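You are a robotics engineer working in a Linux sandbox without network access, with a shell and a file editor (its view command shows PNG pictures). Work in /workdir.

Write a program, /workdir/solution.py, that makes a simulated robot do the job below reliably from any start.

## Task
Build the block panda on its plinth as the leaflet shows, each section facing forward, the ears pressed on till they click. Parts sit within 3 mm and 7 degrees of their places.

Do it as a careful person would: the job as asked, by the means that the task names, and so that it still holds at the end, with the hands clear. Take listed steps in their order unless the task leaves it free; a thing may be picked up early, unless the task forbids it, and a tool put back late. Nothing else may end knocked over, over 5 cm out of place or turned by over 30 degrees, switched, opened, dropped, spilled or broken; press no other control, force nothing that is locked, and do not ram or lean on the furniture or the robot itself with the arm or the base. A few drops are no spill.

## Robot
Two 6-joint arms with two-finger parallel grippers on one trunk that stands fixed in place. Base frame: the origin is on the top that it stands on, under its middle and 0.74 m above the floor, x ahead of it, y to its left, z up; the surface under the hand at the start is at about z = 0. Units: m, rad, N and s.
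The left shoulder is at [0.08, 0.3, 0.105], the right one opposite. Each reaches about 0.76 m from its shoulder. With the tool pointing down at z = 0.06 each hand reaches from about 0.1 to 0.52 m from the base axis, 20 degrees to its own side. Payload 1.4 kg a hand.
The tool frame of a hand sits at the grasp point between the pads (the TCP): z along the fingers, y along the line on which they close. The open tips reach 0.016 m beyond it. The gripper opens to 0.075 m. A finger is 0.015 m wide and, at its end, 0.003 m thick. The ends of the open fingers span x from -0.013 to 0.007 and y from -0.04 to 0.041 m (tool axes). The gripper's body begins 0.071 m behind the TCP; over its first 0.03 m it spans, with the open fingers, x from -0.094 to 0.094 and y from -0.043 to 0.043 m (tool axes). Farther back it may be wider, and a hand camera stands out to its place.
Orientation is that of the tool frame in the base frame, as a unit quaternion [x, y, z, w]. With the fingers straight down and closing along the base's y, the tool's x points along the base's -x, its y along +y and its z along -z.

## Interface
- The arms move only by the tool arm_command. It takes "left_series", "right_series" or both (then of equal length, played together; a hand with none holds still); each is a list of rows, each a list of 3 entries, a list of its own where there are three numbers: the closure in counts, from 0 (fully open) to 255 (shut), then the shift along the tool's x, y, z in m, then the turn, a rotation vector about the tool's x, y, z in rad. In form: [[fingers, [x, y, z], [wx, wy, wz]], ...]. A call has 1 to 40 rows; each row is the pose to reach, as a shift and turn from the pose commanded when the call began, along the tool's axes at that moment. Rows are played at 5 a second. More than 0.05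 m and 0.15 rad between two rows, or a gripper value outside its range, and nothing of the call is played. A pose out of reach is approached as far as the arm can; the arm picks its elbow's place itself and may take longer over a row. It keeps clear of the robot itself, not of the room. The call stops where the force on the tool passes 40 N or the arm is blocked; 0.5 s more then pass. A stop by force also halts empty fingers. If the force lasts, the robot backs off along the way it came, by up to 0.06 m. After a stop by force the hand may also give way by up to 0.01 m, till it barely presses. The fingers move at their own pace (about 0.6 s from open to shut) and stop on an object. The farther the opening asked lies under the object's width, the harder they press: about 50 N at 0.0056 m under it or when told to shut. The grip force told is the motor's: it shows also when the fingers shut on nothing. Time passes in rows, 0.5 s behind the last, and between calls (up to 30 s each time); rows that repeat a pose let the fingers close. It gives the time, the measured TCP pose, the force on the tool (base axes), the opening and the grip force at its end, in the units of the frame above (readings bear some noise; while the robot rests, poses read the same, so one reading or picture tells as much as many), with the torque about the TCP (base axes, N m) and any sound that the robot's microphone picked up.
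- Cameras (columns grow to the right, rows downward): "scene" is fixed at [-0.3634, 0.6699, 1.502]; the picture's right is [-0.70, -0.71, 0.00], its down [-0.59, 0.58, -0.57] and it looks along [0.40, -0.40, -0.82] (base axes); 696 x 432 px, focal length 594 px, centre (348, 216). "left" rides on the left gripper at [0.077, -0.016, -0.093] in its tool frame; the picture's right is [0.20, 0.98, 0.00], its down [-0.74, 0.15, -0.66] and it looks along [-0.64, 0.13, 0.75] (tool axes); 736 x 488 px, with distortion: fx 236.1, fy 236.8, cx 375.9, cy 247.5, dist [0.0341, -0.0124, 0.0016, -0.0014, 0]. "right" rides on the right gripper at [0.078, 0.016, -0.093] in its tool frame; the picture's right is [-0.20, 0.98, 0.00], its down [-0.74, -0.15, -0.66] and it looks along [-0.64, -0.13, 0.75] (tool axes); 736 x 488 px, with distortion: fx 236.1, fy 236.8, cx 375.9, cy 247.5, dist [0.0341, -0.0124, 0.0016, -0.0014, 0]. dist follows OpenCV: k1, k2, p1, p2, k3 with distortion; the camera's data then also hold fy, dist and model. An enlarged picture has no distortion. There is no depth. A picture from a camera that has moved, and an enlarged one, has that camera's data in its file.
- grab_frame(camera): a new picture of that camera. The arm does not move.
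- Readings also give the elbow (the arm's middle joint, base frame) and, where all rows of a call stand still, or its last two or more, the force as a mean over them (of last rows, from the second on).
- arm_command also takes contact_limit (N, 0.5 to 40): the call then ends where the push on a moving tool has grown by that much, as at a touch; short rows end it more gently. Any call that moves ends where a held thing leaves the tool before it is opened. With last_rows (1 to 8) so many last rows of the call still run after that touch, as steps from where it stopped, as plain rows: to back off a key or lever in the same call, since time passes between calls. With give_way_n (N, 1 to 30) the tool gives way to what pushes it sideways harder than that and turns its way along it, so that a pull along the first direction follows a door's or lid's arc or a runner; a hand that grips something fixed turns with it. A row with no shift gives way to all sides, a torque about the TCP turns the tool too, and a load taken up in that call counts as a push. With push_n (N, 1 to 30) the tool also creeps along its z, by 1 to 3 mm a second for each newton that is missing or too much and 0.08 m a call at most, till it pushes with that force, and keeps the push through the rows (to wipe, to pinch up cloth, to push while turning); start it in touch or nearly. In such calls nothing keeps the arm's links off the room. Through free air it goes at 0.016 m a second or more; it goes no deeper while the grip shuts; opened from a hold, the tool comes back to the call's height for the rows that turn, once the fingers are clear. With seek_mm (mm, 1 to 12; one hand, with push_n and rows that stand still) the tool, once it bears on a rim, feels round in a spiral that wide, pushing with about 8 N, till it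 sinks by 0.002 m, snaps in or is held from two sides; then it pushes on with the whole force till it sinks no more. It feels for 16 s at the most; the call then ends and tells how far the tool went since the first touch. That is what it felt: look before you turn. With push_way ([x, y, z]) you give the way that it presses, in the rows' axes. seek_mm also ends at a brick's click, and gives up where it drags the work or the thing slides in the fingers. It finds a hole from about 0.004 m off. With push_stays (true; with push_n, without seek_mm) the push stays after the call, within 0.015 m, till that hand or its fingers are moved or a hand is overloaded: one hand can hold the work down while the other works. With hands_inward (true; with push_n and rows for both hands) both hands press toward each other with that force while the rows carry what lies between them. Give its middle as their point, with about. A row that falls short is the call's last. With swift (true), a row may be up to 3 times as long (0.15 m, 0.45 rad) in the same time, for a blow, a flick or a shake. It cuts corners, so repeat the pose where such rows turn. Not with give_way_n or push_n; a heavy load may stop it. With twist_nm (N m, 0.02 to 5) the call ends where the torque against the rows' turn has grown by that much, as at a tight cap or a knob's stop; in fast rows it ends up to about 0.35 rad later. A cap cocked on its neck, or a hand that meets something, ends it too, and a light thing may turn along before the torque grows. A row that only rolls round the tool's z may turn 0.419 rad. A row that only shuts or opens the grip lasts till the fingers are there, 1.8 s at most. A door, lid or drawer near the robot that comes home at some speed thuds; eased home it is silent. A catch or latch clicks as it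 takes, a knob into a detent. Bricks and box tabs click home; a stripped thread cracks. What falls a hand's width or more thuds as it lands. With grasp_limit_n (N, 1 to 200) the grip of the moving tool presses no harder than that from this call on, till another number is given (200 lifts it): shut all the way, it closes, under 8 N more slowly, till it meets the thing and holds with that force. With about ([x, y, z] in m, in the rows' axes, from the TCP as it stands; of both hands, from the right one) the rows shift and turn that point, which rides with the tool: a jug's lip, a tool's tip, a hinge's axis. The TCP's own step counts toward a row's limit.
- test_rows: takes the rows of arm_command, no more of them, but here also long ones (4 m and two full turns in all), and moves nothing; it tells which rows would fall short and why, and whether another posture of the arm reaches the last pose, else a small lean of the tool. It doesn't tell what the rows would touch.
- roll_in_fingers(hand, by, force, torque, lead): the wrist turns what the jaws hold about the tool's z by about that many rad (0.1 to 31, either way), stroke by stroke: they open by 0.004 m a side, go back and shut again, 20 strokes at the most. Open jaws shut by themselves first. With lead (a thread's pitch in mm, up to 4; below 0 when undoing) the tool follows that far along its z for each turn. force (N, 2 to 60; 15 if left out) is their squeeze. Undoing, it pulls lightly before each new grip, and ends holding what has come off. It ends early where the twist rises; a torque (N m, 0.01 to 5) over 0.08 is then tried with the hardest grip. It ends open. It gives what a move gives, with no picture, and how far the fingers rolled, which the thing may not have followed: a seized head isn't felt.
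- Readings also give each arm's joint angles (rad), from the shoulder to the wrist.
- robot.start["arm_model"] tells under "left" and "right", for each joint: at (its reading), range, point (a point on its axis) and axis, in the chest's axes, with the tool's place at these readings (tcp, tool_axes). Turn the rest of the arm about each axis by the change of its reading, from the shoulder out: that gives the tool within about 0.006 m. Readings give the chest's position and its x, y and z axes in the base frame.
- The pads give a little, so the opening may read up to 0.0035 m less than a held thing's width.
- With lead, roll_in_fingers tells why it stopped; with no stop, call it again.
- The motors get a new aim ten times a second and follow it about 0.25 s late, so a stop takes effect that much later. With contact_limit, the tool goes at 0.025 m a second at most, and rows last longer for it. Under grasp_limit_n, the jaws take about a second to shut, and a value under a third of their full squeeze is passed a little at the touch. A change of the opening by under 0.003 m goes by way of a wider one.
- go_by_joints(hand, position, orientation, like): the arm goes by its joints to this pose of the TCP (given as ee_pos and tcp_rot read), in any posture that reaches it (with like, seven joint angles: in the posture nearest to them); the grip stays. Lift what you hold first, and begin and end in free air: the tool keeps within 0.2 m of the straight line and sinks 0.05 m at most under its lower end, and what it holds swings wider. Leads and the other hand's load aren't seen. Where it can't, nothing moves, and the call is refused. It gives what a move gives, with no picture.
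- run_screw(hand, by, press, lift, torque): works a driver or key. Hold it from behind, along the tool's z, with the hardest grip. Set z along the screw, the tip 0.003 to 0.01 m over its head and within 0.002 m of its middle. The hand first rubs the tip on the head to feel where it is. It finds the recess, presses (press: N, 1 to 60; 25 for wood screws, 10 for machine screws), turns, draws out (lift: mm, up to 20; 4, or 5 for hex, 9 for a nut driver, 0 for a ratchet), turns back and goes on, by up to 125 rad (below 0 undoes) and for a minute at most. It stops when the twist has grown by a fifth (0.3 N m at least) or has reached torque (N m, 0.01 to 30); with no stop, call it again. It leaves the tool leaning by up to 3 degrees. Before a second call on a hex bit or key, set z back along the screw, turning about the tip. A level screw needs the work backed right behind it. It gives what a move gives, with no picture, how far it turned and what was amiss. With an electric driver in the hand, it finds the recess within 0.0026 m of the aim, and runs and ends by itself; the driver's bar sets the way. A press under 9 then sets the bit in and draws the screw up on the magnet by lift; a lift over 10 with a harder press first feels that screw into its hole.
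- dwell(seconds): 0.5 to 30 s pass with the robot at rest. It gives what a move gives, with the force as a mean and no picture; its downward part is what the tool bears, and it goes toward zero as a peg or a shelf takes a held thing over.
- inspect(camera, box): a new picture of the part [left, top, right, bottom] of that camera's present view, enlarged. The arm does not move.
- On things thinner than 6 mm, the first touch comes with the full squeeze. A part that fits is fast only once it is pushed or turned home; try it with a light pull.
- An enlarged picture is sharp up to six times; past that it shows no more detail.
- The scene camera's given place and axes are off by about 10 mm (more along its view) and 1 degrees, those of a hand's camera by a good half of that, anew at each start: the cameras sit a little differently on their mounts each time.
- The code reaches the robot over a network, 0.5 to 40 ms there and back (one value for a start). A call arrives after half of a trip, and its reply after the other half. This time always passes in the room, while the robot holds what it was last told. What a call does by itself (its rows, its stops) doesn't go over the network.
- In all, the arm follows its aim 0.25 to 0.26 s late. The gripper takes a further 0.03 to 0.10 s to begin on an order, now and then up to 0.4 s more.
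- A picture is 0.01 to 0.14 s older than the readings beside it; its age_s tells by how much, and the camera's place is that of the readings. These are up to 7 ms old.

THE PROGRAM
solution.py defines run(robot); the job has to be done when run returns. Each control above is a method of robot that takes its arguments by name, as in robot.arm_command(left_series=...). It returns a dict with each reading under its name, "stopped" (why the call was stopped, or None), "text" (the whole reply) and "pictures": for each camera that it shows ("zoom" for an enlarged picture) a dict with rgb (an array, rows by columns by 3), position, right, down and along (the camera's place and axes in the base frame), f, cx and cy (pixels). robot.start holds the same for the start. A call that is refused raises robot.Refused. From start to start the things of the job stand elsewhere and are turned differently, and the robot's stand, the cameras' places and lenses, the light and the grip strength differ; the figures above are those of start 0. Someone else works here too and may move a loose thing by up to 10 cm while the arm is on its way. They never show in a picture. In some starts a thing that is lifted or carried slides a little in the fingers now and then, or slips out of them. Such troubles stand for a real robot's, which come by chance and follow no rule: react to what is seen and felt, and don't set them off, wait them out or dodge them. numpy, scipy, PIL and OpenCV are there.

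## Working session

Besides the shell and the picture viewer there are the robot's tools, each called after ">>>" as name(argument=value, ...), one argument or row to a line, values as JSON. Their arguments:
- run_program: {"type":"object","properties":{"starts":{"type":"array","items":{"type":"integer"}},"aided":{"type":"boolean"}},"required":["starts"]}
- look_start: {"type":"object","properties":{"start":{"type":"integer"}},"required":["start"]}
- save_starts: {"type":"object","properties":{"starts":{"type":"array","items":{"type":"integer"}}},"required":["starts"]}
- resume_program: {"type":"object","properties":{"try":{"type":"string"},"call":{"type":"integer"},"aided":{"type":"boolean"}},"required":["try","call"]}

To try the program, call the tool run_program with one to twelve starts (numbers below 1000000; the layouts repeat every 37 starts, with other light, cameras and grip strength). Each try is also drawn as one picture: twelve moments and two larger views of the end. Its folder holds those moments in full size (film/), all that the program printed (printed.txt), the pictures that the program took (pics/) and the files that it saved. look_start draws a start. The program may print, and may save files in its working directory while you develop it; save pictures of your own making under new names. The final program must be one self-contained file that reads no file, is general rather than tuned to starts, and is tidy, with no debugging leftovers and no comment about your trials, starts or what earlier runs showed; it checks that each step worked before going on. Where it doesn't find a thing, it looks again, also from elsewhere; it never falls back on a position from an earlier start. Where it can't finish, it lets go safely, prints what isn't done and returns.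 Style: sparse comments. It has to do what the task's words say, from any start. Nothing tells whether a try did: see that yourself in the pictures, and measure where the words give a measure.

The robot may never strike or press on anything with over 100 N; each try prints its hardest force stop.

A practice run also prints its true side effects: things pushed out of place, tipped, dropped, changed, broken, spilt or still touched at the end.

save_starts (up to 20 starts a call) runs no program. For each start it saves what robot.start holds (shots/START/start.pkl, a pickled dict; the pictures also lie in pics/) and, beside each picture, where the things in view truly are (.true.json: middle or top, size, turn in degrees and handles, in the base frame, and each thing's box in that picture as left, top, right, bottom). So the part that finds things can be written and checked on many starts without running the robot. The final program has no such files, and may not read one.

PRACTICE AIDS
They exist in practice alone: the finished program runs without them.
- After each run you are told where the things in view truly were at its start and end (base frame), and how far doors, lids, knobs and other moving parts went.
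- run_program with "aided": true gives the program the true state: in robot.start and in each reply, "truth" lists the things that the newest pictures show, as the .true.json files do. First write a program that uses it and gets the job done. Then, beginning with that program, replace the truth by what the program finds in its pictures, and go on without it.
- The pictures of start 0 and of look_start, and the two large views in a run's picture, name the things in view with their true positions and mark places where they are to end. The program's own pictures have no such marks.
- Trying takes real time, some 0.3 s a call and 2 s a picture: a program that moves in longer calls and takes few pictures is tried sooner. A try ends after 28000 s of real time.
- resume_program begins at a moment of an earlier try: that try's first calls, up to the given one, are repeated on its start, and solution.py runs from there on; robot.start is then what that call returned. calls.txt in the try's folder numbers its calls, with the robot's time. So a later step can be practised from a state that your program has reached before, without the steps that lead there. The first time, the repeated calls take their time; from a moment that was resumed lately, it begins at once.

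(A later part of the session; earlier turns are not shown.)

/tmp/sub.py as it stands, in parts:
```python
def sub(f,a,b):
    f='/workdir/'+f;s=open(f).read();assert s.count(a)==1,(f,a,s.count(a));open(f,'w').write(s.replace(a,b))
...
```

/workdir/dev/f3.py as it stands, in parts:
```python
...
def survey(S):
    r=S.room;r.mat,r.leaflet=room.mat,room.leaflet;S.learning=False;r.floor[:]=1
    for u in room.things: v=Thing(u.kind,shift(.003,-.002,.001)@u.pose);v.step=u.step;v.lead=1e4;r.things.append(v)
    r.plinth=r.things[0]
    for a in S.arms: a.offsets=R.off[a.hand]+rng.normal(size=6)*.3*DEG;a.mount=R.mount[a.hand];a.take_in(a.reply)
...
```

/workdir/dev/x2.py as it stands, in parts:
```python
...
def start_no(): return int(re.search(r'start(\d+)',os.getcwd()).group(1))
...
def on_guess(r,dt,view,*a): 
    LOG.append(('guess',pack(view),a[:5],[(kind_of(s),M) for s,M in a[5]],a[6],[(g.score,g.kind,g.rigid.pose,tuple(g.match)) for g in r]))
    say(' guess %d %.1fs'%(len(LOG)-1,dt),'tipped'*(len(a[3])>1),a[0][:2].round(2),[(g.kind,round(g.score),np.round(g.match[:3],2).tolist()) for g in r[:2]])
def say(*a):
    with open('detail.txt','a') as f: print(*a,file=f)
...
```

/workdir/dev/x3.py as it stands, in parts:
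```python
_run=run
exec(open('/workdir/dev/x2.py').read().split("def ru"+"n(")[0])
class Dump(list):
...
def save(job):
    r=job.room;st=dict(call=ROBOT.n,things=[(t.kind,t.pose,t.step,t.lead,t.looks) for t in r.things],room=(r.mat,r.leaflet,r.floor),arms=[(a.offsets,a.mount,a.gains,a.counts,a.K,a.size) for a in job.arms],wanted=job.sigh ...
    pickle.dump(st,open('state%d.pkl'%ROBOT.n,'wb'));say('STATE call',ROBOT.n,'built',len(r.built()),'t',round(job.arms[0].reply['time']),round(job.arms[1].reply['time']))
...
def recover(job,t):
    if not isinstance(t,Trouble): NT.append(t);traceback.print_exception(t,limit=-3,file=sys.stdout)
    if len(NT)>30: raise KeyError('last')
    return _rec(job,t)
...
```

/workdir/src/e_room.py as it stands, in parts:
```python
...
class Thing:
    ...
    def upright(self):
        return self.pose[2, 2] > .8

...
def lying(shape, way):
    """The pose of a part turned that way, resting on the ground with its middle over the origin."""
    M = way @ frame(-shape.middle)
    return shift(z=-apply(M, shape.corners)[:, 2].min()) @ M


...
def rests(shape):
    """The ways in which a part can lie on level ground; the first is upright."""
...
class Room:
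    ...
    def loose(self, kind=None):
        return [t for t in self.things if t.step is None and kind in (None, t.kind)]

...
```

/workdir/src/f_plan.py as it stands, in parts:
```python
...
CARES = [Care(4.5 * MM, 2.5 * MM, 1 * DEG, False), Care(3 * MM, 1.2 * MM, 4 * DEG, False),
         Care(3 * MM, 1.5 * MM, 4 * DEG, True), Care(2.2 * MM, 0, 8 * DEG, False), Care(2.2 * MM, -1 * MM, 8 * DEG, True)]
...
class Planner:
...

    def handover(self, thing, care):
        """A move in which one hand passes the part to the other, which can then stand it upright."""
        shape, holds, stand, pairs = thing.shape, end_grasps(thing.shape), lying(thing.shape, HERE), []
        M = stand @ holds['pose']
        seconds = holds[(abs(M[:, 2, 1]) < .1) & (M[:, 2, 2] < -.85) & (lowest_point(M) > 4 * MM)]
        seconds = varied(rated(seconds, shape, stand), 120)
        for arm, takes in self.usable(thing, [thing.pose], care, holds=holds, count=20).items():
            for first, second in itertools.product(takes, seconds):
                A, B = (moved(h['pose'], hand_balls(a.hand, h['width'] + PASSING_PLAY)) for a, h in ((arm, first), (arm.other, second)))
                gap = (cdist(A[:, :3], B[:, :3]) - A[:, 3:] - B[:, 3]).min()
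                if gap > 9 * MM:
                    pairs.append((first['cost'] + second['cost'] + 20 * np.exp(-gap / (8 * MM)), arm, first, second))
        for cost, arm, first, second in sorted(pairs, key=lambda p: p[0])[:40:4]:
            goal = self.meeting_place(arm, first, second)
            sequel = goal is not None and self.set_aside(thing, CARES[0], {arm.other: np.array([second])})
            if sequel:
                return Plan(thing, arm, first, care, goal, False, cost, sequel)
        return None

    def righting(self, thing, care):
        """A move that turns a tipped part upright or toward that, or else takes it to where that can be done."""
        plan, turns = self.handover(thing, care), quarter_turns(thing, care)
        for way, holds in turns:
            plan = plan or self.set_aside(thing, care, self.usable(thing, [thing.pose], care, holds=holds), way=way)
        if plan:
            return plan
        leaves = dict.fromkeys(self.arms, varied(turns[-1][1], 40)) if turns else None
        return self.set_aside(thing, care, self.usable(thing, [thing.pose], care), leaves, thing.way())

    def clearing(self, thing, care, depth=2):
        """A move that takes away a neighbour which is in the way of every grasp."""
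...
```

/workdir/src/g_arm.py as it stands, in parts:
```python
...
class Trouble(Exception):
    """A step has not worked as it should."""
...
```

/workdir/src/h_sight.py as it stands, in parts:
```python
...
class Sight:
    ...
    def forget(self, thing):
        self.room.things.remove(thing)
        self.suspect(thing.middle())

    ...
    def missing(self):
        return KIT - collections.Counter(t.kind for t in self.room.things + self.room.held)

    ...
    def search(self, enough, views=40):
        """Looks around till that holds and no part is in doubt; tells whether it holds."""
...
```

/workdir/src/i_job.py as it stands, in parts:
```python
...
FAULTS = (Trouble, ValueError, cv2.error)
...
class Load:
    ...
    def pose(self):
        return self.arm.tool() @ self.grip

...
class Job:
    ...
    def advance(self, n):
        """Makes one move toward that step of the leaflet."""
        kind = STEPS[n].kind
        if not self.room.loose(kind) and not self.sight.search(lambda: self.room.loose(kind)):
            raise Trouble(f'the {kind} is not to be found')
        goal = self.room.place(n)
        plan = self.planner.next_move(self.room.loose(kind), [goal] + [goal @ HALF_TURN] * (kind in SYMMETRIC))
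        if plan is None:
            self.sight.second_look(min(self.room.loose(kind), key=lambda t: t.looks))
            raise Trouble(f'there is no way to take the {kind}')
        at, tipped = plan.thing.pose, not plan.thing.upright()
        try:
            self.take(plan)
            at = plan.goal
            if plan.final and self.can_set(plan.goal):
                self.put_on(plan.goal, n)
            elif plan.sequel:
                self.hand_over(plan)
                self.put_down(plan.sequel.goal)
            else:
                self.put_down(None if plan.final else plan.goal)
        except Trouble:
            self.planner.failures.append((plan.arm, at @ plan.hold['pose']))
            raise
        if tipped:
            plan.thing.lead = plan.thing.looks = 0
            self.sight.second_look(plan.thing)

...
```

```bash
cd /workdir; cat > /tmp/e.py <<'E'
exec(open('/workdir/dev/sub.py').read())
sub('dev/x2.py',"a[:5],[(kind_of","a[:3],[(kind_of")
sub('dev/x2.py',"'tipped'*(len(a[3])>1)","'tipped'*(len(a[3](SHAPES['ear']))>1)")
sub('src/i_job.py','''            raise Trouble(f'there is no way to take the {kind}')
        at, tipped''','''            raise Trouble(f'there is no way to take the {kind}')
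        self.carry_out(plan, n)

    def carry_out(self, plan, n):
        at, tipped''')
E
python /tmp/e.py
cat > dev/x5.py <<'E'
# practice: lay parts on their sides or backs with a handover, then have them stood upright again
import inspect as _i,textwrap
_s=open('/workdir/src/f_plan.py').read();_s=textwrap.dedent(_s[_s.index('    def handover('):_s.index('    def righting(')])
_s=_s.replace('def handover(self, thing, care)','def tipping(self, thing, care, way)').replace('lying(thing.shape, HERE)','lying(thing.shape, way)').replace('< .1)','< .55)').replace('np.array([second])})','np.array([second])}, way=way)').replace('< -.85','< -.75')
exec(_s)
def build(job):
    job.sight.survey();room=job.room
    for kind,up in TIP[start_no()]:
        way=max(rests(SHAPES[kind]),key=lambda w:w[2,:3]@up);trouble=None;tipped=False;say('==== TIP',kind,up)
        for k in range(8):
            try:
                if trouble: job.recover(trouble)
                trouble=None
                if not room.loose(kind): job.sight.search(lambda: room.loose(kind))
                t=min(room.loose(kind),key=lambda t:t.pose[2,2]);save(job)
                if not tipped and t.upright():
                    plan=next((p for t in room.loose(kind) for c in CARES[:2] if (p:=tipping(job.planner,t,c,way))),None)
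                    if not plan: print(kind,'no tipping plan');break
                    job.carry_out(plan,0);tipped=True;job.sight.forget(plan.thing);job.sight.search(lambda: not job.sight.missing(),10);say('==== RIGHT')
                    print(kind,'tipped',[t.pose[2,:3].round(1) for t in room.loose(kind)],'call',ROBOT.n)
                elif t.upright(): print(kind,'upright again',k,'call',ROBOT.n);break
                else:
                    tipped=True;n=next(i for i,s in enumerate(STEPS) if s.kind==kind)
                    plan=next((p for c in CARES if (p:=job.planner.righting(t,c) or job.planner.clearing(t,c))),None)
                    if not plan: print(kind,'no plan');break
                    job.carry_out(plan,0)
            except FAULTS as e:
                trouble=e;print(kind,'trouble',e,'call',ROBOT.n)
    raise KeyError('done')
Job.build=build
E
cat > solution.py <<'E'
LAST=15;RESUME=None;exec(open('/workdir/dev/env.py').read());exec(open('/workdir/dev/x3.py').read())
TIP={3:[('hip',(0,0,-1)),('snout',(0,1,0)),('arm',(1,0,0))],7:[('belly',(0,-1,0)),('head',(0,0,-1)),('leg',(0,1,0))],18:[('shoulder',(0,0,-1)),('eyes',(0,-1,0)),('scarf',(0,0,-1))],19:[('scarf',(0,-1,0)),('snout',(0,0,-1)),('arm',(0,0,-1))]}
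exec(open('/workdir/dev/x5.py').read())
E
(timeout 560 python dev/f1.py 3 2>&1 | head -20 &) ; timeout 560 python dev/f1.py 19 2>&1 | head -20; sleep 10
```

```text
n 16 max err [2.6 1.6 1.  0.2 0.6 0.7] bad []
survey views 15 real 53
scarf tipped [array([ 0., -1., -0.])] call 100
scarf upright again 2 call 132
snout tipped [array([ 0.,  0., -1.])] call 165
snout upright again 2 call 198
arm tipped [array([0., 0., 1.]), array([ 0., -0., -1.])] call 231
arm upright again 2 call 261
Traceback (most recent call last):
  File "<string>", line 51, in run
  File "/workdir/src/i_job.py", line 510, in run
    job.build()
    ~~~~~~~~~^^
  File "<string>", line 29, in build
KeyError: 'done'
real 123 calls 261
[array([ 0.3, -0.3,  1.3,  0.2, -1.1,  0.7]), array([ 2.6,  1.9, -1.4, -2.5, -1.2,  0.1])] 351.69999999999095 254 122.51359558105469
```

>>> run_program(
  starts=[3,7,18,19],
  aided=true,
)

```text
start 3: the program ran to its end; ended at 668 s after 359 calls; force stops 0; side effects: none; picture: runs/024_start3/film.png
truly, at the start (base frame, m): weighted plinth middle [0.397, 0.202, 0.022], turned -3.0 degrees; hip section middle [0.13, 0.445, 0.017], turned 143.0 degrees; belly section middle [0.378, 0.072, 0.029], turned 20.0 degrees; panda arm middle [0.345, 0.415, 0.036], turned -90.0 degrees; panda leg middle [0.39, 0.341, 0.023], turned -117.0 degrees; panda arm middle [0.384, -0.212, 0.027], turned 79.0 degrees; panda leg middle [0.093, 0.02, 0.014], turned 31.0 degrees; panda foot middle [0.354, -0.007, 0.021], turned 66.0 degrees; shoulder section middle [0.384, 0.526, 0.026], turned 114.0 degrees; panda scarf middle [0.226, 0.152, 0.023], turned -94.0 degrees; snout section middle [0.275, 0.655, 0.017], turned 22.0 degrees; eye section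 middle [0.417, -0.103, 0.026], turned -90.0 degrees; head top middle [0.345, -0.11, 0.023], turned -90.0 degrees; panda ear middle [0.305, 0.46, 0.021], turned -102.0 degrees; panda ear middle [0.149, 0.209, 0.012], turned -106.0 degrees; green project board middle [0.345, 0.205, 0.007], turned -90.0 degrees
truly, at the end (base frame, m): weighted plinth middle [0.397, 0.202, 0.022], turned -4.0 degrees; hip section middle [0.232, 0.003, 0.026], turned 90.0 degrees; belly section middle [0.322, 0.049, 0.029], turned 19.0 degrees; panda arm middle [0.345, 0.415, 0.036], turned -90.0 degrees; panda leg middle [0.39, 0.341, 0.023], turned -117.0 degrees; panda foot middle [0.154, 0.301, 0.012], turned -177.0 degrees; panda arm middle [0.131, -0.076, 0.027], turned -1.0 degrees; panda leg middle [0.093, 0.02, 0.014], turned 31.0 degrees; panda foot middle [0.354, -0.007, 0.021], turned 66.0 degrees; shoulder section middle [0.384, 0.526, 0.026], turned 114.0 degrees; panda scarf middle [0.226, 0.152, 0.023], turned -94.0 degrees; snout section middle [0.249, -0.26, 0.017], turned 0.0 degrees; eye section middle [0.417, -0.103, 0.026], turned -90.0 degrees; head top middle [0.345, -0.11, 0.023], turned -90.0 degrees; panda ear middle [0.305, 0.46, 0.021], turned -103.0 degrees; green project board middle [0.345, 0.205, 0.007], turned -90.0 degrees
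n 16 max err [15.5  2.9  3.2  0.7  0.9  0.8] bad [('belly', 'foot', [0.31, 0.05, 0.02], [-43.0, 59.0, -0.0, -0.0, 0.0, -47.0]), ('foot', 'ear', [0.14, 0.3, 0.01], [-6.0, 91.0, 0.0, -1.0, 0.0, -71.0])]
survey views 36 real 363
hip trouble the hip is not where it was call 167
hip upright again 2 call 202
snout tipped [array([-0.,  1.,  0.])] call 243
snout upright again 2 call 291
arm tipped [array([-0., -0.,  1.]), array([ 1., -0.,  0.])] call 322
arm upright again 2 call 358
Traceback (most recent call last):
  File "<string>", line 51, in run
  File "/workdir/src/i_job.py", line 510, in run
    job.build()
    ~~~~~~~~~^^
  File "<string>", line 29, in build
KeyError: 'done'
real 1037 calls 358
hip 289.0/86 (289.0/86) bel 205.1/23 (104.5/109) arm 182.0/86 (182.0/86) arm 218.6/86 (218.6/86) leg 162.1/113 (162.1/113) leg 166.8/113 (166.8/113) foo 176.0/70 (356.4/177) foo 183.3/70 (356.4/177) sho 296.9/62 (478.4/85) sca 212.1/90 (405.4/28) sno 526.5/4 (409.5/94) eye 363.8/86 (227.7/90) hea 383.2/86 (76.2/0) ear 290.0/81 (540.1/167) ear 313.3/81 (603.9/167)

start 7: the program ran to its end; ended at 666 s after 325 calls; force stops 0; side effects: none; picture: runs/024_start7/film.png
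truly, at the start (base frame, m): weighted plinth middle [0.32, 0.226, 0.022], turned 87.0 degrees; hip section middle [0.088, 0.477, 0.017], turned -72.0 degrees; belly section middle [0.422, 0.065, 0.029], turned -136.0 degrees; panda arm middle [0.315, 0.38, 0.036], turned -90.0 degrees; panda leg middle [0.402, 0.4, 0.023], turned -100.0 degrees; panda foot middle [0.21, 0.429, 0.021], turned 121.0 degrees; panda arm middle [0.455, 0.168, 0.036], turned -94.0 degrees; panda leg middle [0.328, 0.001, 0.023], turned -56.0 degrees; panda foot middle [0.439, 0.262, 0.021], turned 87.0 degrees; shoulder section middle [0.449, 0.53, 0.026], turned 89.0 degrees; panda scarf middle [0.232, -0.121, 0.023], turned -62.0 degrees; snout section middle [0.356, 0.528, 0.026], turned -37.0 degrees; eye section middle [0.448, -0.094, 0.026], turned 138.0 degrees; head top middle [0.345, -0.11, 0.023], turned -90.0 degrees; panda ear middle [0.558, 0.458, 0.012], turned 156.0 degrees; panda ear middle [0.123, 0.088, 0.012], turned 39.0 degrees
truly, at the end (base frame, m): weighted plinth middle [0.32, 0.226, 0.022], turned 87.0 degrees; hip section middle [0.088, 0.477, 0.017], turned -72.0 degrees; belly section middle [0.401, 0.066, 0.029], turned 28.0 degrees; panda arm middle [0.315, 0.38, 0.036], turned -90.0 degrees; panda leg middle [0.402, 0.4, 0.023], turned -100.0 degrees; panda foot middle [0.21, 0.429, 0.021], turned 121.0 degrees; panda arm middle [0.454, 0.17, 0.036], turned -94.0 degrees; panda leg middle [0.299, 0.032, 0.023], turned 27.0 degrees; panda foot middle [0.439, 0.262, 0.021], turned 87.0 degrees; shoulder section middle [0.449, 0.53, 0.026], turned 89.0 degrees; panda scarf middle [0.232, -0.121, 0.023], turned -62.0 degrees; snout section middle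 [0.356, 0.528, 0.026], turned -37.0 degrees; eye section middle [0.448, -0.094, 0.026], turned 138.0 degrees; head top middle [0.355, -0.09, 0.023], turned 118.0 degrees; panda ear middle [0.558, 0.458, 0.012], turned 156.0 degrees; panda ear middle [0.123, 0.088, 0.012], turned 39.0 degrees
n 16 max err [16.9 17.4  1.1  0.4  0.4  2.5] bad [('snout', 'snout', [0.34, 0.54, 0.02], [-21.0, 13.0, -0.0, 0.0, 0.0, 2.0]), ('shoulder', 'shoulder', [0.43, 0.55, 0.02], [-20.0, 16.0, -1.0, 0.0, 0.0, 2.0]), ('leg', 'leg', [0.39, 0.42, 0.02], [-15.0, 16.0, -1.0, 0.0, 0.0, 2.0]), ('ear', 'ear', [0.54, 0.48, 0.01], [-17.0, 21.0, -0.0, 0.0, 0.0, 2.0]), ('hip', 'hip', [0.07, 0.48, 0.01], [-21.0, 3.0, -0.0, 0.0, 1.0, 3.0])]
survey views 30 real 315
belly tipped [array([-0., -1., -0.])] call 143
belly upright again 2 call 176
head tipped [array([ 0. ,  0.3, -0.9])] call 225
head upright again 2 call 257
leg tipped [array([-0., -0.,  1.]), array([ 0.,  1., -0.])] call 293
leg upright again 2 call 324
Traceback (most recent call last):
  File "<string>", line 51, in run
  File "/workdir/src/i_job.py", line 510, in run
    job.build()
    ~~~~~~~~~^^
  File "<string>", line 29, in build
KeyError: 'done'
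real 1007 calls 324
hip 318.0/21 (318.0/21) bel 199.8/59 (512.9/80) arm 165.7/179 (165.7/179) arm 101.0/177 (101.0/177) leg 175.7/60 (175.7/60) leg 221.2/60 (221.2/60) foo 107.4/0 (278.6/60) foo 87.3/0 (278.6/60) sho 351.3/2 (464.1/61) sca 362.8/149 (683.7/151) sno 331.1/124 (664.6/25) eye 384.1/51 (632.0/175) hea 361.9/31 (96.1/20) ear 268.7/48 (321.5/79) ear 301.9/48 (263.3/79)

start 18: the program ran to its end; ended at 563 s after 294 calls; force stops 0; side effects: none; picture: runs/024_start18/film.png
truly, at the start (base frame, m): weighted plinth middle [0.365, 0.105, 0.022], turned -90.0 degrees; hip section middle [0.247, 0.181, 0.026], turned -74.0 degrees; belly section middle [0.549, -0.232, 0.02], turned 103.0 degrees; panda arm middle [0.294, 0.322, 0.036], turned -22.0 degrees; panda leg middle [0.418, 0.393, 0.023], turned -11.0 degrees; panda foot middle [0.268, 0.388, 0.021], turned -33.0 degrees; panda arm middle [0.139, -0.146, 0.027], turned 38.0 degrees; panda leg middle [0.121, 0.05, 0.014], turned -26.0 degrees; panda foot middle [0.448, -0.11, 0.021], turned 34.0 degrees; shoulder section middle [0.545, 0.467, 0.017], turned 90.0 degrees; panda scarf middle [0.25, -0.182, 0.023], turned -18.0 degrees; snout section middle [0.172, 0.553, 0.017], turned -165.0 degrees; eye section middle [0.445, -0.21, 0.026], turned -90.0 degrees; head top middle [0.302, -0.051, 0.023], turned 30.0 degrees; panda ear middle [0.375, 0.308, 0.021], turned 74.0 degrees; panda ear middle [0.233, 0.07, 0.021], turned -176.0 degrees
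truly, at the end (base frame, m): weighted plinth middle [0.365, 0.105, 0.022], turned -90.0 degrees; hip section middle [0.247, 0.181, 0.026], turned -74.0 degrees; belly section middle [0.549, -0.232, 0.02], turned 103.0 degrees; panda arm middle [0.294, 0.322, 0.036], turned -22.0 degrees; panda leg middle [0.418, 0.393, 0.023], turned -11.0 degrees; panda foot middle [0.268, 0.388, 0.021], turned -33.0 degrees; panda arm middle [0.139, -0.146, 0.027], turned 38.0 degrees; panda leg middle [0.121, 0.05, 0.014], turned -26.0 degrees; panda foot middle [0.448, -0.11, 0.021], turned 34.0 degrees; shoulder section middle [0.376, 0.241, 0.026], turned 0.0 degrees; panda scarf middle [0.353, 0.418, 0.023], turned -119.0 degrees; snout section middle [0.172, 0.553, 0.017], turned -165.0 degrees; eye section middle [0.142, -0.039, 0.017], turned -90.0 degrees; head top middle [0.302, -0.051, 0.023], turned 30.0 degrees; panda ear middle [0.375, 0.308, 0.021], turned 74.0 degrees; panda ear middle [0.233, 0.07, 0.021], turned -176.0 degrees
n 16 max err [7.3 3.7 0.9 0.4 0.4 1. ] bad []
survey views 18 real 242
shoulder tipped [array([ 0., -0., -1.])] call 106
shoulder upright again 2 call 140
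eyes tipped [array([ 0., -1., -0.])] call 173
eyes upright again 2 call 206
scarf tipped [array([-0. ,  0.3, -0.9])] call 240
scarf trouble the scarf has slipped out of the fingers call 251
scarf upright again 3 call 293
Traceback (most recent call last):
  File "<string>", line 51, in run
  File "/workdir/src/i_job.py", line 510, in run
    job.build()
    ~~~~~~~~~^^
  File "<string>", line 29, in build
KeyError: 'done'
real 855 calls 293
hip 172.5/16 (172.5/16) bel 370.6/167 (511.1/177) arm 190.6/68 (190.6/68) arm 289.9/68 (289.9/68) leg 235.8/64 (235.8/64) leg 224.7/64 (224.7/64) foo 268.4/57 (384.7/7) foo 229.9/124 (364.5/60) sho 155.0/90 (503.6/103) sca 328.0/29 (177.8/119) sno 511.9/75 (224.3/46) eye 326.8/0 (589.4/75) hea 242.8/120 (161.1/120) ear 248.6/16 (385.9/136) ear 245.1/86 (140.1/154)

start 19: the program ran to its end; ended at 658 s after 329 calls; force stops 1, the hardest at 40 N; side effects: none; picture: runs/024_start19/film.png
truly, at the start (base frame, m): weighted plinth middle [0.365, -0.095, 0.022], turned -90.0 degrees; hip section middle [0.25, 0.009, 0.026], turned 102.0 degrees; belly section middle [0.44, -0.27, 0.029], turned -90.0 degrees; panda arm middle [0.427, 0.139, 0.036], turned -25.0 degrees; panda leg middle [0.34, 0.162, 0.023], turned -137.0 degrees; panda foot middle [0.301, 0.245, 0.021], turned -146.0 degrees; panda arm middle [0.377, -0.286, 0.036], turned -59.0 degrees; panda leg middle [0.225, -0.14, 0.023], turned 122.0 degrees; panda foot middle [0.474, -0.05, 0.021], turned 108.0 degrees; shoulder section middle [0.415, 0.264, 0.026], turned -7.0 degrees; panda scarf middle [0.232, -0.39, 0.023], turned -53.0 degrees; snout section middle [0.614, 0.184, 0.017], turned 157.0 degrees; eye section middle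 [0.451, -0.381, 0.026], turned 137.0 degrees; head top middle [0.334, -0.427, 0.023], turned 120.0 degrees; panda ear middle [0.277, 0.122, 0.021], turned -56.0 degrees; panda ear middle [0.276, -0.294, 0.021], turned -80.0 degrees
truly, at the end (base frame, m): weighted plinth middle [0.365, -0.095, 0.022], turned -90.0 degrees; hip section middle [0.25, 0.009, 0.026], turned 102.0 degrees; belly section middle [0.44, -0.27, 0.029], turned -90.0 degrees; panda arm middle [0.427, 0.139, 0.036], turned -25.0 degrees; panda leg middle [0.34, 0.162, 0.023], turned -137.0 degrees; panda foot middle [0.301, 0.245, 0.021], turned -146.0 degrees; panda arm middle [0.319, 0.065, 0.036], turned 91.0 degrees; panda leg middle [0.225, -0.14, 0.023], turned 123.0 degrees; panda foot middle [0.474, -0.05, 0.021], turned 108.0 degrees; shoulder section middle [0.415, 0.264, 0.026], turned -7.0 degrees; panda scarf middle [0.125, -0.097, 0.014], turned -179.0 degrees; snout section middle [0.142, 0.04, 0.017], turned -89.0 degrees; eye section middle [0.451, -0.381, 0.026], turned 137.0 degrees; head top middle [0.334, -0.427, 0.023], turned 120.0 degrees; panda ear middle [0.277, 0.122, 0.021], turned -56.0 degrees; panda ear middle [0.276, -0.294, 0.021], turned -80.0 degrees
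n 16 max err [7.3 9.1 3.5 1.6 0.5 1.1] bad []
survey views 18 real 261
scarf trouble a part has been moved call 83
scarf tipped [array([-0., -1.,  0.])] call 121
scarf upright again 3 call 156
snout trouble the snout has slipped out of the fingers call 165
snout trouble the snout is not where it was call 203
snout upright again 3 call 264
arm tipped [array([-0., -0.,  1.]), array([-0.,  0., -1.])] call 296
arm upright again 2 call 328
Traceback (most recent call last):
  File "<string>", line 51, in run
  File "/workdir/src/i_job.py", line 510, in run
    job.build()
    ~~~~~~~~~^^
  File "<string>", line 29, in build
KeyError: 'done'
real 1019 calls 328
hip 184.0/12 (184.0/12) bel 184.6/0 (340.7/12) arm 182.9/65 (182.9/65) arm 228.0/179 (228.0/179) leg 136.4/147 (136.4/147) leg 120.1/147 (120.1/147) foo 153.5/162 (249.9/15) foo 166.6/162 (249.9/15) sho 366.0/83 (535.6/83) sca 294.6/89 (467.3/172) sno 309.7/1 (139.8/90) eye 321.3/133 (520.1/134) hea 373.9/150 (128.0/17) ear 285.4/34 (583.2/176) ear 274.5/10 (115.5/160)
```

```bash
cd /workdir; grep -n "STOP\|TROUBLE\|====\|offer\|PLAN\|handover" runs/024_start19/detail.txt | cut -c1-230 | head -80
```

```text
115:==== TIP scarf (0, -1, 0)
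128:TROUBLE a part has been moved
148: offer [-2.2  0.7  1.7  2.4  0.4 -0.3]
152: offer [-1.4  1.5  1.8  2.3  0.4 -0.2]
165:  play l 7 {'contact_limit': 12} err [ 0.9 -5.9 10.3 -1.7 -0.6  0. ] F [-2.  4.  1.] gap 17.3 STOP stopped in row 7 (left hand): the force on the tool changed by as much 
177:==== RIGHT
180: handover 3.8s right [0.33 0.1  0.2 ] z1 [-0.18  0.85 -0.49] z2 [ 0.86 -0.12 -0.49]
198: offer [ 0.  -2.2 -6.6 -0.5  2.5  0.2]
202: offer [-0.5 -2.5 -5.5 -0.9  1.4 -0.3]
214:  play l 7 {'contact_limit': 12} err [-2.5  0.6  8.3  0.   0.5 -0.1] F [-1.  5. -1.] gap 38.9 STOP stopped in row 6 (left hand): the force on the tool changed by as much 
216:  play l 3  err [-0.9  0.6 -2.   0.5  0.1  0. ] F [-1.  4.  0.] gap 52.8 STOP stopped in row 1 (left hand): the force on the tool passed its limit a 
225:==== TIP snout (0, 0, -1)
237:  play l 21  err [178.2  16.4 -86.5  79.2 -18.6 -34.8] F [-7.  0. -3.] gap 0.0 STOP stopped in row 8 (left hand): the held thing left the tool; the comman 
238:TROUBLE the left arm was stopped on its way
239:TROUBLE the snout has slipped out of the fingers
266: offer [ 2.1 -0.6  1.1  0.4 -0.7  1.5]
271: offer [ 3.  -0.   1.4  0.4 -0.8  1.1]
285:  play r 7 {'contact_limit': 12} err [-0.1  0.7  9.3  0.2 -0.1  0.2] F [-4. -6. -1.] gap 47.5 STOP stopped in row 6 (right hand): the force on the tool changed by as muc 
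292:TROUBLE the snout is not where it was
345: handover 0.8s left [0.41 0.11 0.2 ] z1 [ 0.31 -0.95  0.05] z2 [-0.21  0.98 -0.07]
365: offer [ 0.9  2.2  3.6  1.  -0.4  0.2]
368: offer [ 1.3  2.7  4.   1.1 -0.6  0. ]
381:  play r 7 {'contact_limit': 12} err [ 0.4  0.4  8.1  0.4 -0.   0.1] F [ 0. -4. -1.] gap 47.5 STOP stopped in row 7 (right hand): the force on the tool changed by as muc 
393:==== TIP arm (0, 0, -1)
411: offer [-3.7 -1.  -6.3  0.5  0.8  1.1]
415: offer [-4.2 -1.3 -6.2 -0.1  0.7  0.6]
438:==== RIGHT
440: handover 2.2s left [0.32 0.07 0.29] z1 [ 0.45 -0.83  0.32] z2 [-0.06  0.98 -0.2 ]
456: offer [-1.7  1.  -0.7  1.  -0.6 -1.4]
459: offer [-1.7  1.2 -0.6  1.1 -0.7 -1.3]
472:  play r 6 {'contact_limit': 12} err [ 0.5 -0.1  7.2  0.2 -0.3  0.2] F [-2. -4.  0.] gap 23.3 STOP stopped in row 6 (right hand): the force on the tool changed by as muc 
```

```bash
cd /workdir; grep -n "TROUBLE\|====\|offer\|handover" runs/024_start3/detail.txt | cut -c1-200 | head -50; for s in 7 18; do grep -h "offer\|TROUBLE" runs/024_start$s/detail.txt | cut -c1-100; done | head -40
```

```text
156:==== TIP hip (0, 0, -1)
200: offer [ 1.1  1.1  0.1 -0.3  0.3 -1. ]
203: offer [-0.1  2.   0.8 -0.3 -0.2 -1.6]
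221:TROUBLE the hip is not where it was
228: handover 2.1s right [ 0.28 -0.03  0.24] z1 [ 0.29  0.95 -0.11] z2 [-0.1  -0.99  0.06]
245: offer [-4.8 -6.3  2.7 -0.7 -0.2  0.4]
249: offer [-3.4 -5.1  2.7 -0.7 -0.1  0.7]
272:==== TIP snout (0, 1, 0)
293: offer [ 1.8  2.4  3.8 -0.6 -0.8 -1.4]
297: offer [ 0.4  3.1  3.3 -0.7 -0.  -0.7]
322:==== RIGHT
336: handover 10.8s left [0.21 0.08 0.18] z1 [ 0.64 -0.71 -0.29] z2 [ 0.16  0.49 -0.85]
354: offer [ 2.   4.1  0.7  1.9 -0.9 -0.5]
358: offer [ 2.1  4.6  1.3  1.6 -1.  -0.6]
381:==== TIP arm (1, 0, 0)
398: offer [-6.4  0.5  1.1  0.5  2.6 -2.5]
401: offer [-6.7 -0.4 -0.2  0.6  2.1 -1.8]
425:==== RIGHT
429: handover 5.9s right [ 0.29 -0.01  0.18] z1 [-0.06  0.7  -0.71] z2 [ 0.59 -0.48 -0.65]
448: offer [-0.2 -0.6  5.4 -1.3  1.7  0.3]
451: offer [-0.2 -2.   5.4 -1.2  1.3  0.4]
 offer [-1.5 -0.9 -2.7  0.1 -1.4 -1.3]
 offer [-1.1 -0.4 -2.4 -0.  -0.9 -1.7]
 offer [-1.1 -2.8  3.7 -2.1 -0.4 -0. ]
 offer [-0.5 -3.   3.  -1.7 -0.4  0.2]
 offer [ -1.6 -11.9  -1.8  -1.3   0.4  -1.5]
 offer [  0.  -12.   -1.4  -1.2   0.2  -0.8]
 offer [ 7.2  6.9  1.2  0.8  0.1 -0.9]
 offer [ 6.3  8.  -0.2  0.8  0.2 -0.9]
 offer [ 0.2 -2.2  2.5 -0.7 -0.4 -1.5]
 offer [ 1.1 -3.4  1.2 -0.9 -0.2 -1.8]
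 offer [-4.7 -4.8 -4.2  0.5  2.1  0.4]
 offer [-3.7 -5.2 -3.3  0.5  1.5  0.4]
 offer [ 3.2 -0.9  1.2  0.1 -0.9 -0. ]
 offer [ 3.2 -0.5  1.6  0.2 -0.8 -0.1]
 offer [-6.7  1.4  0.3 -0.1  0.4 -0.8]
 offer [-3.9  3.1 -0.  -0.2  0.4 -0.2]
 offer [-1.3 -1.  -5.9  0.4 -0.1 -0.2]
 offer [-1.  -1.3 -6.9  0.4 -0.  -0.2]
 offer [ 1.3 -3.  -1.  -1.3 -0.1  0. ]
 offer [ 1.1 -3.1 -1.2 -1.  -0.1 -0.1]
 offer [-4.6  0.9 -1.2 -0.3  0.6 -0.9]
 offer [-4.5  1.1 -1.2 -0.3  0.6 -1. ]
TROUBLE the scarf has slipped out of the fingers
 offer [-3.   0.3 -2.4 -0.9  0.9 -1.2]
 offer [-2.6  1.3 -1.8 -1.   0.7 -1.1]
```

```bash
cd /workdir; sed -n '205,224p;276,345p' runs/024_start19/detail.txt | cut -c1-210; echo; sed -n 208,228p runs/024_start3/detail.txt | cut -c1-210
```

```text
  play r 3  err [-0.   0.4  0.3  0.2 -0.1  0.3] F [-2. -2. -1.] gap 33.6  
  play r 6  err [-0.1  1.5 -3.4  0.1  0.3 -0.2] F [ 0.  0. -1.] gap 33.6  
  play r 21  err [ 1.3  2.9 -0.1  0.1 -0.   0.3] F [ 3. -3.  3.] gap 33.6  
travel 4.5s right [ 0.31 -0.58  0.26] [ 1.3  2.9 -0.1  0.1 -0.   0.3]
  refit 88 0.3s scarf [1.01 1.   0.35] [ 0.5 -0.1  0.1  0.3 -0.4  0.3]
  play l 30  err [-0.5 -0.7  1.1 -0.2 -0.1 -0.2] F [-2.  6. -0.] gap 38.9  
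travel 6.1s left [ 0.15 -0.1   0.05] [-0.5 -0.7  1.1 -0.2 -0.1 -0.2]
  refit 89 0.2s scarf [1.01 1.   0.48] [ 0.   0.   0.1  0.  -0.1 -0. ]
  play l 3 {'contact_limit': 20} err [ 0.2  0.1  0.9  0.  -0.1 -0. ] F [ 0. -2.  1.] gap 38.9  
  play l 7 {'contact_limit': 12} err [-2.5  0.6  8.3  0.   0.5 -0.1] F [-1.  5. -1.] gap 38.9 STOP stopped in row 6 (left hand): the force on the tool changed by as much 
  play l 4 {'contact_limit': 19} err [-1.   1.   6.2 -0.2  0.5 -0. ] F [ 1. -1. 15.] gap 38.9  
  play l 3  err [-0.9  0.6 -2.   0.5  0.1  0. ] F [-1.  4.  0.] gap 52.8 STOP stopped in row 1 (left hand): the force on the tool passed its limit a 
  play l 5  err [-1.  -0.8 -3.3  0.1  0.  -0.2] F [ 1.  1. -1.] gap 49.9  
  refit 90 0.3s scarf [1.04 1.   0.45] [-1.3 -0.7  2.2 -0.8  0.7  0.1]
  play l 16  err [ 1.7  0.4  1.1 -0.1 -0.1  0.3] F [ 1. -3.  1.] gap 74.9  
travel 2.6s left [ 0.15 -0.02  0.16] [ 1.7  0.4  1.1 -0.1 -0.1  0.3]
 guess 91 0.2s  [ 0.12 -0.1 ] [('scarf', -30987, [1.03, 1.0, 0.47]), ('scarf', -36469, [1.03, 0.98, 0.3])]
ADMIT scarf [ 0.119 -0.103  0.014] 5482 
second look scarf 0
STATE call 156 built 1 t 278 278
  play l 20  err [ 5.3  0.6 -1.9  0.2 -0.3 -0.3] F [ 1. -0. -1.] gap 63.6  
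travel 6.9s left [0.32 0.59 0.26] [ 5.3  0.6 -1.9  0.2 -0.3 -0.3]
  refit 109 0.5s snout [1.02 1.   0.08] [ 1.2  0.7 -0.5  0.2 -0.  -1.3]
  refit 110 1.7s snout [1.02 1.   0.08] [ 1.3  0.7 -0.5  0.2  0.  -1.3]
  play r 31  err [-1.2  0.2  1.7  0.1  0.3  0.1] F [-3. -4. -2.] gap 47.5  
travel 20.9s right [0.35 0.09 0.06] [-1.2  0.2  1.7  0.1  0.3  0.1]
  refit 111 0.7s snout [1.02 0.98 0.26] [ 0.2 -0.6  0.1  1.6 -0.1  0. ]
  refit 112 2.7s snout [1.02 0.98 0.26] [ 0.3 -0.6  0.1  1.6 -0.1 -0. ]
  play r 3 {'contact_limit': 20} err [ 0.2 -0.7  0.3  0.1 -0.   0.1] F [-1. -1.  0.] gap 47.5  
  play r 7 {'contact_limit': 12} err [-0.1  0.7  9.3  0.2 -0.1  0.2] F [-4. -6. -1.] gap 47.5 STOP stopped in row 6 (right hand): the force on the tool changed by as muc 
  play r 5 {'contact_limit': 19} err [ 0.6 -0.3  6.6  0.  -0.  -0.3] F [ 2.  2. 12.] gap 47.5  
  play r 3  err [-0.2  0.2  1.8  0.1  0.1  0. ] F [-1. -0.  1.] gap 57.6  
  play r 5  err [ -0.2  -0.7 -10.6  -0.3   0.1  -0. ] F [-1. -2. -1.] gap 57.6  
  play r 2 {'contact_limit': 20} err [ 0.8  0.5  1.  -0.2 -0.   0.1] F [-3. -5. -0.] gap 57.6  
  refit 113 1.3s snout [0.98 0.99 0.12] [-7.6  1.6 -2.5 -0.6 -6.8 -2.6]
FORGET snout [0.3604 0.0597 0.0326]
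TROUBLE the snout is not where it was
  play r 6  err [-0.5  1.  -0.  -0.2  0.2 -0.1] F [1. 1. 1.] gap 74.6  
travel 2.7s right [0.34 0.   0.19] [-0.5  1.  -0.  -0.2  0.2 -0.1]
 guess 115 1.8s  [0.35 0.06] [('snout', -70001, [1.03, 0.98, 0.01]), ('head', -71815, [1.04, 0.98, 0.03])]
 guess 116 2.9s tipped [0.35 0.06] [('snout', -61646, [1.03, 1.0, 0.24]), ('snout', -62389, [1.03, 1.0, 0.22])]
 guess 117 2.9s tipped [0.35 0.06] [('head', -66380, [1.03, 1.0, 0.07]), ('snout', -67593, [1.03, 0.98, 0.04])]
  play r 13  err [-0.2 -1.6  0.5  0.2 -0.4  0.2] F [-3. -6. -3.] gap 74.6  
travel 9.9s right [0.31 0.   0.16] [-0.2 -1.6  0.5  0.2 -0.4  0.2]
 guess 119 1.8s  [0.36 0.06] [('snout', -69265, [1.02, 0.99, 0.03]), ('eyes', -70631, [1.02, 0.99, 0.03])]
 guess 120 3.1s tipped [0.36 0.06] [('snout', -65975, [1.03, 0.99, 0.16]), ('head', -67128, [1.03, 1.0, 0.17])]
 guess 121 2.6s tipped [0.36 0.06] [('snout', -65038, [1.03, 1.0, 0.07]), ('head', -67568, [1.03, 1.0, 0.07])]
  play r 14  err [-0.3  0.  -1.5 -0.4  0.3 -0.1] F [8. 1. 0.] gap 74.6  
travel 6.3s right [ 0.46 -0.12  0.13] [-0.3  0.  -1.5 -0.4  0.3 -0.1]
  play r 15  err [-3.1 -0.4 -2.6  0.6 -0.2 -0.2] F [-0.  1. -1.] gap 74.6  
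travel 2.8s right [ 0.31 -0.59  0.26] [-3.1 -0.4 -2.6  0.6 -0.2 -0.2]
  play l 14  err [ 1.  -0.4  0.4 -0.1 -0.5 -0.2] F [1. 0. 1.] gap 74.6  
travel 5.0s left [0.52 0.2  0.15] [ 1.  -0.4  0.4 -0.1 -0.5 -0.2]
  play l 13  err [ 1.4 -2.8  0.4  0.1  0.7  0.6] F [ 2. -2.  2.] gap 74.6  
travel 2.6s left [0.31 0.09 0.17] [ 1.4 -2.8  0.4  0.1  0.7  0.6]
 guess 125 1.8s  [0.36 0.06] [('snout', -74320, [1.02, 0.98, 0.01]), ('head', -74907, [1.02, 0.99, 0.04])]
 guess 126 2.9s tipped [0.36 0.06] [('snout', -66545, [1.03, 0.98, 0.27]), ('head', -69782, [1.03, 1.0, 0.23])]
 guess 127 2.5s tipped [0.36 0.06] [('snout', -67253, [1.03, 0.99, 0.09]), ('head', -69963, [1.03, 1.0, 0.09])]
ADMIT snout [0.353 0.055 0.03 ] 708 TIPPED
  play l 16  err [ 1.   2.2  1.  -0.4 -0.2 -0.4] F [-2. -2. -2.] gap 74.6  
travel 5.4s left [0.31 0.59 0.26] [ 1.   2.2  1.  -0.4 -0.2 -0.4]
  play r 22  err [ 1.2  1.6 -2.2 -0.3  0.2  0.1] F [-6. -6. -3.] gap 74.6  
travel 8.2s right [0.43 0.05 0.15] [ 1.2  1.6 -2.2 -0.3  0.2  0.1]
 guess 128 1.8s  [0.35 0.06] [('snout', -75549, [1.02, 0.97, -0.0]), ('head', -75813, [1.03, 0.98, 0.01])]
 guess 129 3.1s tipped [0.35 0.06] [('snout', -69050, [1.02, 1.0, 0.18]), ('snout', -69519, [1.02, 1.0, 0.16])]
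 guess 130 2.9s tipped [0.35 0.06] [('snout', -73672, [1.02, 1.0, 0.03]), ('snout', -75206, [1.02, 0.98, 0.01])]
 guess 132 1.0s  [0.24 0.05] [('hip', -29731, [0.09, 1.0, 0.35]), ('eyes', -30060, [0.09, 0.94, 0.3])]
 guess 133 2.8s tipped [0.24 0.05] [('hip', -26228, [0.33, 1.0, 0.45]), ('head', -30193, [0.29, 0.99, 0.01])]
second look snout 708
  play r 22  err [ 0.6  1.8 -2.6  0.   0.2  0.2] F [-1.  1. -3.] gap 74.6  
travel 4.7s right [ 0.31 -0.58  0.26] [ 0.6  1.8 -2.6  0.   0.2  0.2]
  play l 23  err [-2.1  1.4 -2.   0.1 -0.2  0.1] F [-0.  0. -0.] gap 74.6  
travel 7.5s left [0.43 0.03 0.14] [-2.1  1.4 -2.   0.1 -0.2  0.1]
 guess 134 1.7s  [0.35 0.06] [('snout', -68642, [1.02, 0.97, 0.01]), ('head', -68674, [1.03, 0.99, 0.02])]
 guess 135 2.8s tipped [0.35 0.06] [('snout', -62118, [1.02, 1.0, 0.21]), ('snout', -63141, [1.02, 1.0, 0.17])]
 guess 136 2.6s tipped [0.35 0.06] [('belly', -68314, [1.03, 0.97, 0.01]), ('snout', -68325, [1.02, 0.99, 0.03])]
second look snout 708
  play l 23  err [ 1.3  0.  -2.  -0.1  0.4 -0. ] F [2. 2. 0.] gap 74.6  
travel 3.4s left [0.31 0.59 0.26] [ 1.3  0.  -2.  -0.1  0.4 -0. ]
  play r 16  err [ 0.  -3.4  3.5  0.1 -0.4 -0. ] F [-3. -2. -1.] gap 74.6  
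travel 6.2s right [ 0.45 -0.03  0.17] [ 0.  -3.4  3.5  0.1 -0.4 -0. ]
 guess 138 1.5s  [0.35 0.06] [('snout', -79437, [1.03, 0.97, 0.02]), ('head', -80352, [1.03, 0.99, 0.03])]
 guess 139 3.0s tipped [0.35 0.06] [('snout', -74272, [1.02, 1.0, 0.21]), ('snout', -74637, [1.02, 1.0, 0.19])]
 guess 140 2.9s tipped [0.35 0.06] [('snout', -78961, [1.02, 0.97, 0.03]), ('snout', -79173, [1.02, 0.97, 0.02])]
 guess 142 0.2s  [ 0.17 -0.09] [('scarf', -32010, [0.22, 0.97, 0.11]), ('scarf', -32307, [0.21, 0.94, 0.06])]
 guess 143 1.0s tipped [ 0.17 -0.09] [('scarf', -27474, [0.73, 0.93, 0.17]), ('scarf', -29334, [0.71, 0.98, 0.0])]
 guess 144 0.6s tipped [ 0.17 -0.09] [('scarf', -26133, [0.71, 0.94, 0.2]), ('scarf', -32012, [0.22, 0.96, 0.1])]
second look snout 708
STATE call 231 built 1 t 462 462
 handover 0.8s left [0.41 0.11 0.2 ] z1 [ 0.31 -0.95  0.05] z2 [-0.21  0.98 -0.07]

  play l 19  err [0.6 1.4 1.4 0.1 0.  0. ] F [ 1. -0. -2.] gap 55.5  
travel 4.9s left [0.31 0.59 0.26] [0.6 1.4 1.4 0.1 0.  0. ]
  refit 99 0.5s hip [0.94 1.   0.3 ] [ 3.1  3.7 -0.4  0.9  0.2  1.6]
  refit 100 2.8s hip [0.94 1.   0.3 ] [ 3.3  3.8 -0.5  0.9  0.2  1.6]
  play r 30  err [ 0.8  0.2 -0.1  0.2 -0.   0.1] F [ 2. -1.  0.] gap 39.5  
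travel 8.5s right [ 0.24 -0.12  0.06] [ 0.8  0.2 -0.1  0.2 -0.   0.1]
  refit 101 1.0s hip [0.92 0.99 0.33] [ 0.1 -0.3  0.5  0.9  0.   0.1]
  play r 2 {'contact_limit': 20} err [-0.5 -0.7  0.2 -0.3 -0.2 -0. ] F [-1. -2. -0.] gap 39.5  
  play r 7 {'contact_limit': 12} err [ 0.2  0.8  4.8  0.3 -0.  -0.2] F [-3. -2.  1.] gap 39.5 STOP stopped in row 7 (right hand): the force on the tool changed by as muc 
  play r 3  err [ 0.2  0.  -0.2 -0.  -0.1  0. ] F [1. 0. 1.] gap 50.5  
  play r 5  err [-0.3  0.6 -0.8  0.  -0.1  0.1] F [ 1. -1. -2.] gap 50.5  
  refit 102 1.8s hip [1.   0.99 0.01] [-11.3   4.7  -3.9  -3.5   3.4   0.1]
FORGET hip [ 0.2404 -0.079   0.0308]
TROUBLE the hip is not where it was
  play r 5  err [ 0.5 -0.   0.6 -0.  -0.2  0.1] F [ 0. -2. -3.] gap 74.9  
travel 2.8s right [ 0.21 -0.13  0.18] [ 0.5 -0.   0.6 -0.  -0.2  0.1]
 guess 104 1.1s  [ 0.24 -0.08] [('hip', -77261, [1.04, 0.99, 0.04]), ('head', -77659, [1.03, 0.9, 0.05])]
 guess 105 2.9s tipped [ 0.24 -0.08] [('hip', -72429, [1.04, 1.0, 0.33]), ('hip', -73207, [1.04, 0.99, 0.28])]
ADMIT hip [ 0.232 -0.082  0.029] 4657 TIPPED
STATE call 170 built 1 t 318 318
 handover 2.1s right [ 0.28 -0.03  0.24] z1 [ 0.29  0.95 -0.11] z2 [-0.1  -0.99  0.06]
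```

```bash
cd /workdir; cat dev/v3.py; sed -n '/^def match/,/^def refit/p' src/d_vision.py; sed -n '/^def refit/,$p' src/d_vision.py
```

```text
exec(open('/workdir/dev/env.py').read())
def unpack(p): return View(cv2.imdecode(p[0],1).astype(np.float32),p[1],p[2],cv2.imdecode(p[3],0).astype(np.float32))
def load(run):
    L=[];f=open((run if run[0]=='/' else glob.glob(f'/workdir/runs/{run}*')[0])+'/log.pks','rb')
    while True:
        try: L.append(pickle.load(f))
        except EOFError: return L
if sys.argv[0].endswith('v3.py'):
  L=load(sys.argv[1]);ims=[];sz=int(sys.argv[2])
  for n in [int(a) for a in sys.argv[3:]]:
    l=L[abs(n)];v=unpack(l[1]);v.rgb*=(.6+.4*v.valid[...,None]);k=sz/v.size[0];v=v.scaled(k) 
    B=[(SHAPES[k],M) for k,M in l[2]] if l[0]=='refit' else [(SHAPES[g[1]],g[2]) for g in l[5][:1]] if l[0]=='guess' else [(SHAPES[k],M) for k,M in l[4]]
    o=overlay(v,B if n>=0 and B else [(SHAPES['ear'],shift(z=-9))],False)
    ims.append(label(cv2.resize(o,(sz,sz*o.shape[0]//o.shape[1])),f'{n}'))
  h=max(len(i) for i in ims);sheet([np.pad(i,((0,h-len(i)),(0,0),(0,0))) for i in ims],min(len(ims),max(1,1500//sz)))
def match(view, bodies, others=()):
    """How much of the bodies shows, how well their colours and edges agree with the picture, and two sums for comparing."""
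    t = Template(view, [*bodies, *others], [], 1., True)
    alone, shown = Drawing(view, bodies, False), (t.body >= 0) & (t.body < len(bodies))
    inside = shown * view.valid
    paint = np.minimum(alone.colour[alone.group[alone.face]], BROWN)
    gain = np.take_along_axis(gains(view, others), paint[..., None], 2)[..., 0]

    def energy(image):
        return sum((cv2.Sobel(image, cv2.CV_32F, 1 - k, k, scale=1 / 8) ** 2).sum(2) for k in (0, 1))
    whole, left = (np.log1p(energy(image) / 2) * (smooth(view.valid, 2) > .97) for image in (t.image, t.image - t.drawn))
    near = grown(shown, 4) & grown(t.kind != UNDERSIDE, 2)
    return Match(inside.sum() / ((alone.face > 0).sum() + 1), ((gain > 0) * inside).sum() / (inside.sum() + 1),
                 1 - left[near].sum() / (whole[near].sum() + 1), (gain * inside).sum(), left.sum())


def level_starts(*reaches):
    return [np.r_[np.cos(a), np.sin(a), 0, 0, 0, 0] * reach for reach in reaches for a in np.arange(6) * np.pi / 3]


def refit(view, rigid, others, starts, good=.22):
def refit(view, rigid, others, starts, good=.22):
    """Aligns the rigid in three ways and, unless they agree on a good fit, from further starts; tells how well it fits."""
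    def fit_of(trial):
        return match(small, trial.placed(), others)

    def cost(trial):
        way = offset(rigid.pose, trial.pose)
        return match(view, trial.placed(), others).misfit + 60 * np.sqrt(way @ rigid.belief @ way)

    small, fits, reached, still = view.scaled(.5), [], [], np.zeros(6)
    pixel = (rigid.pose[:3, 3] - view.pose[:3, 3]) @ view.pose[:3, 2] / small.K[0, 0]
    by_colour = np.r_[view.pose[:3, :2] @ slide(small, gains(small, others), rigid.placed(), 20)[1] * pixel, 0, 0, 0]
    for n, (d, stages) in enumerate([(still, []), (by_colour, []), (still, COARSE + ROUGH), *[(d, ROUGH) for d in starts]]):
        trial = Rigid(rigid.pose, rigid.bodies, rigid.belief)
        trial.pose = nudge(rigid.pose, d)
        align(view, [trial], others, stages + MIDDLE)
        if all(apart(trial.pose, pose) > 1 * MM for pose in reached):
            reached.append(trial.pose)
            align(view, [trial], others, FINE)
            fits += [trial] * all(apart(trial.pose, other.pose) > 1.2 * MM for other in fits)
        if n == 2 and len(fits) == 1 and fit_of(fits[0]).edges > good:
            break
    best = min(fits, key=cost) if len(fits) > 1 else fits[0]
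    rigid.pose, rigid.seen = best.pose, best.seen
    return fit_of(best)
```

```bash
cd /workdir; python dev/v3.py 024_start19 420 109 111 113 116 120 126 129 135 2>&1 | head
```

```text
(no output)
```

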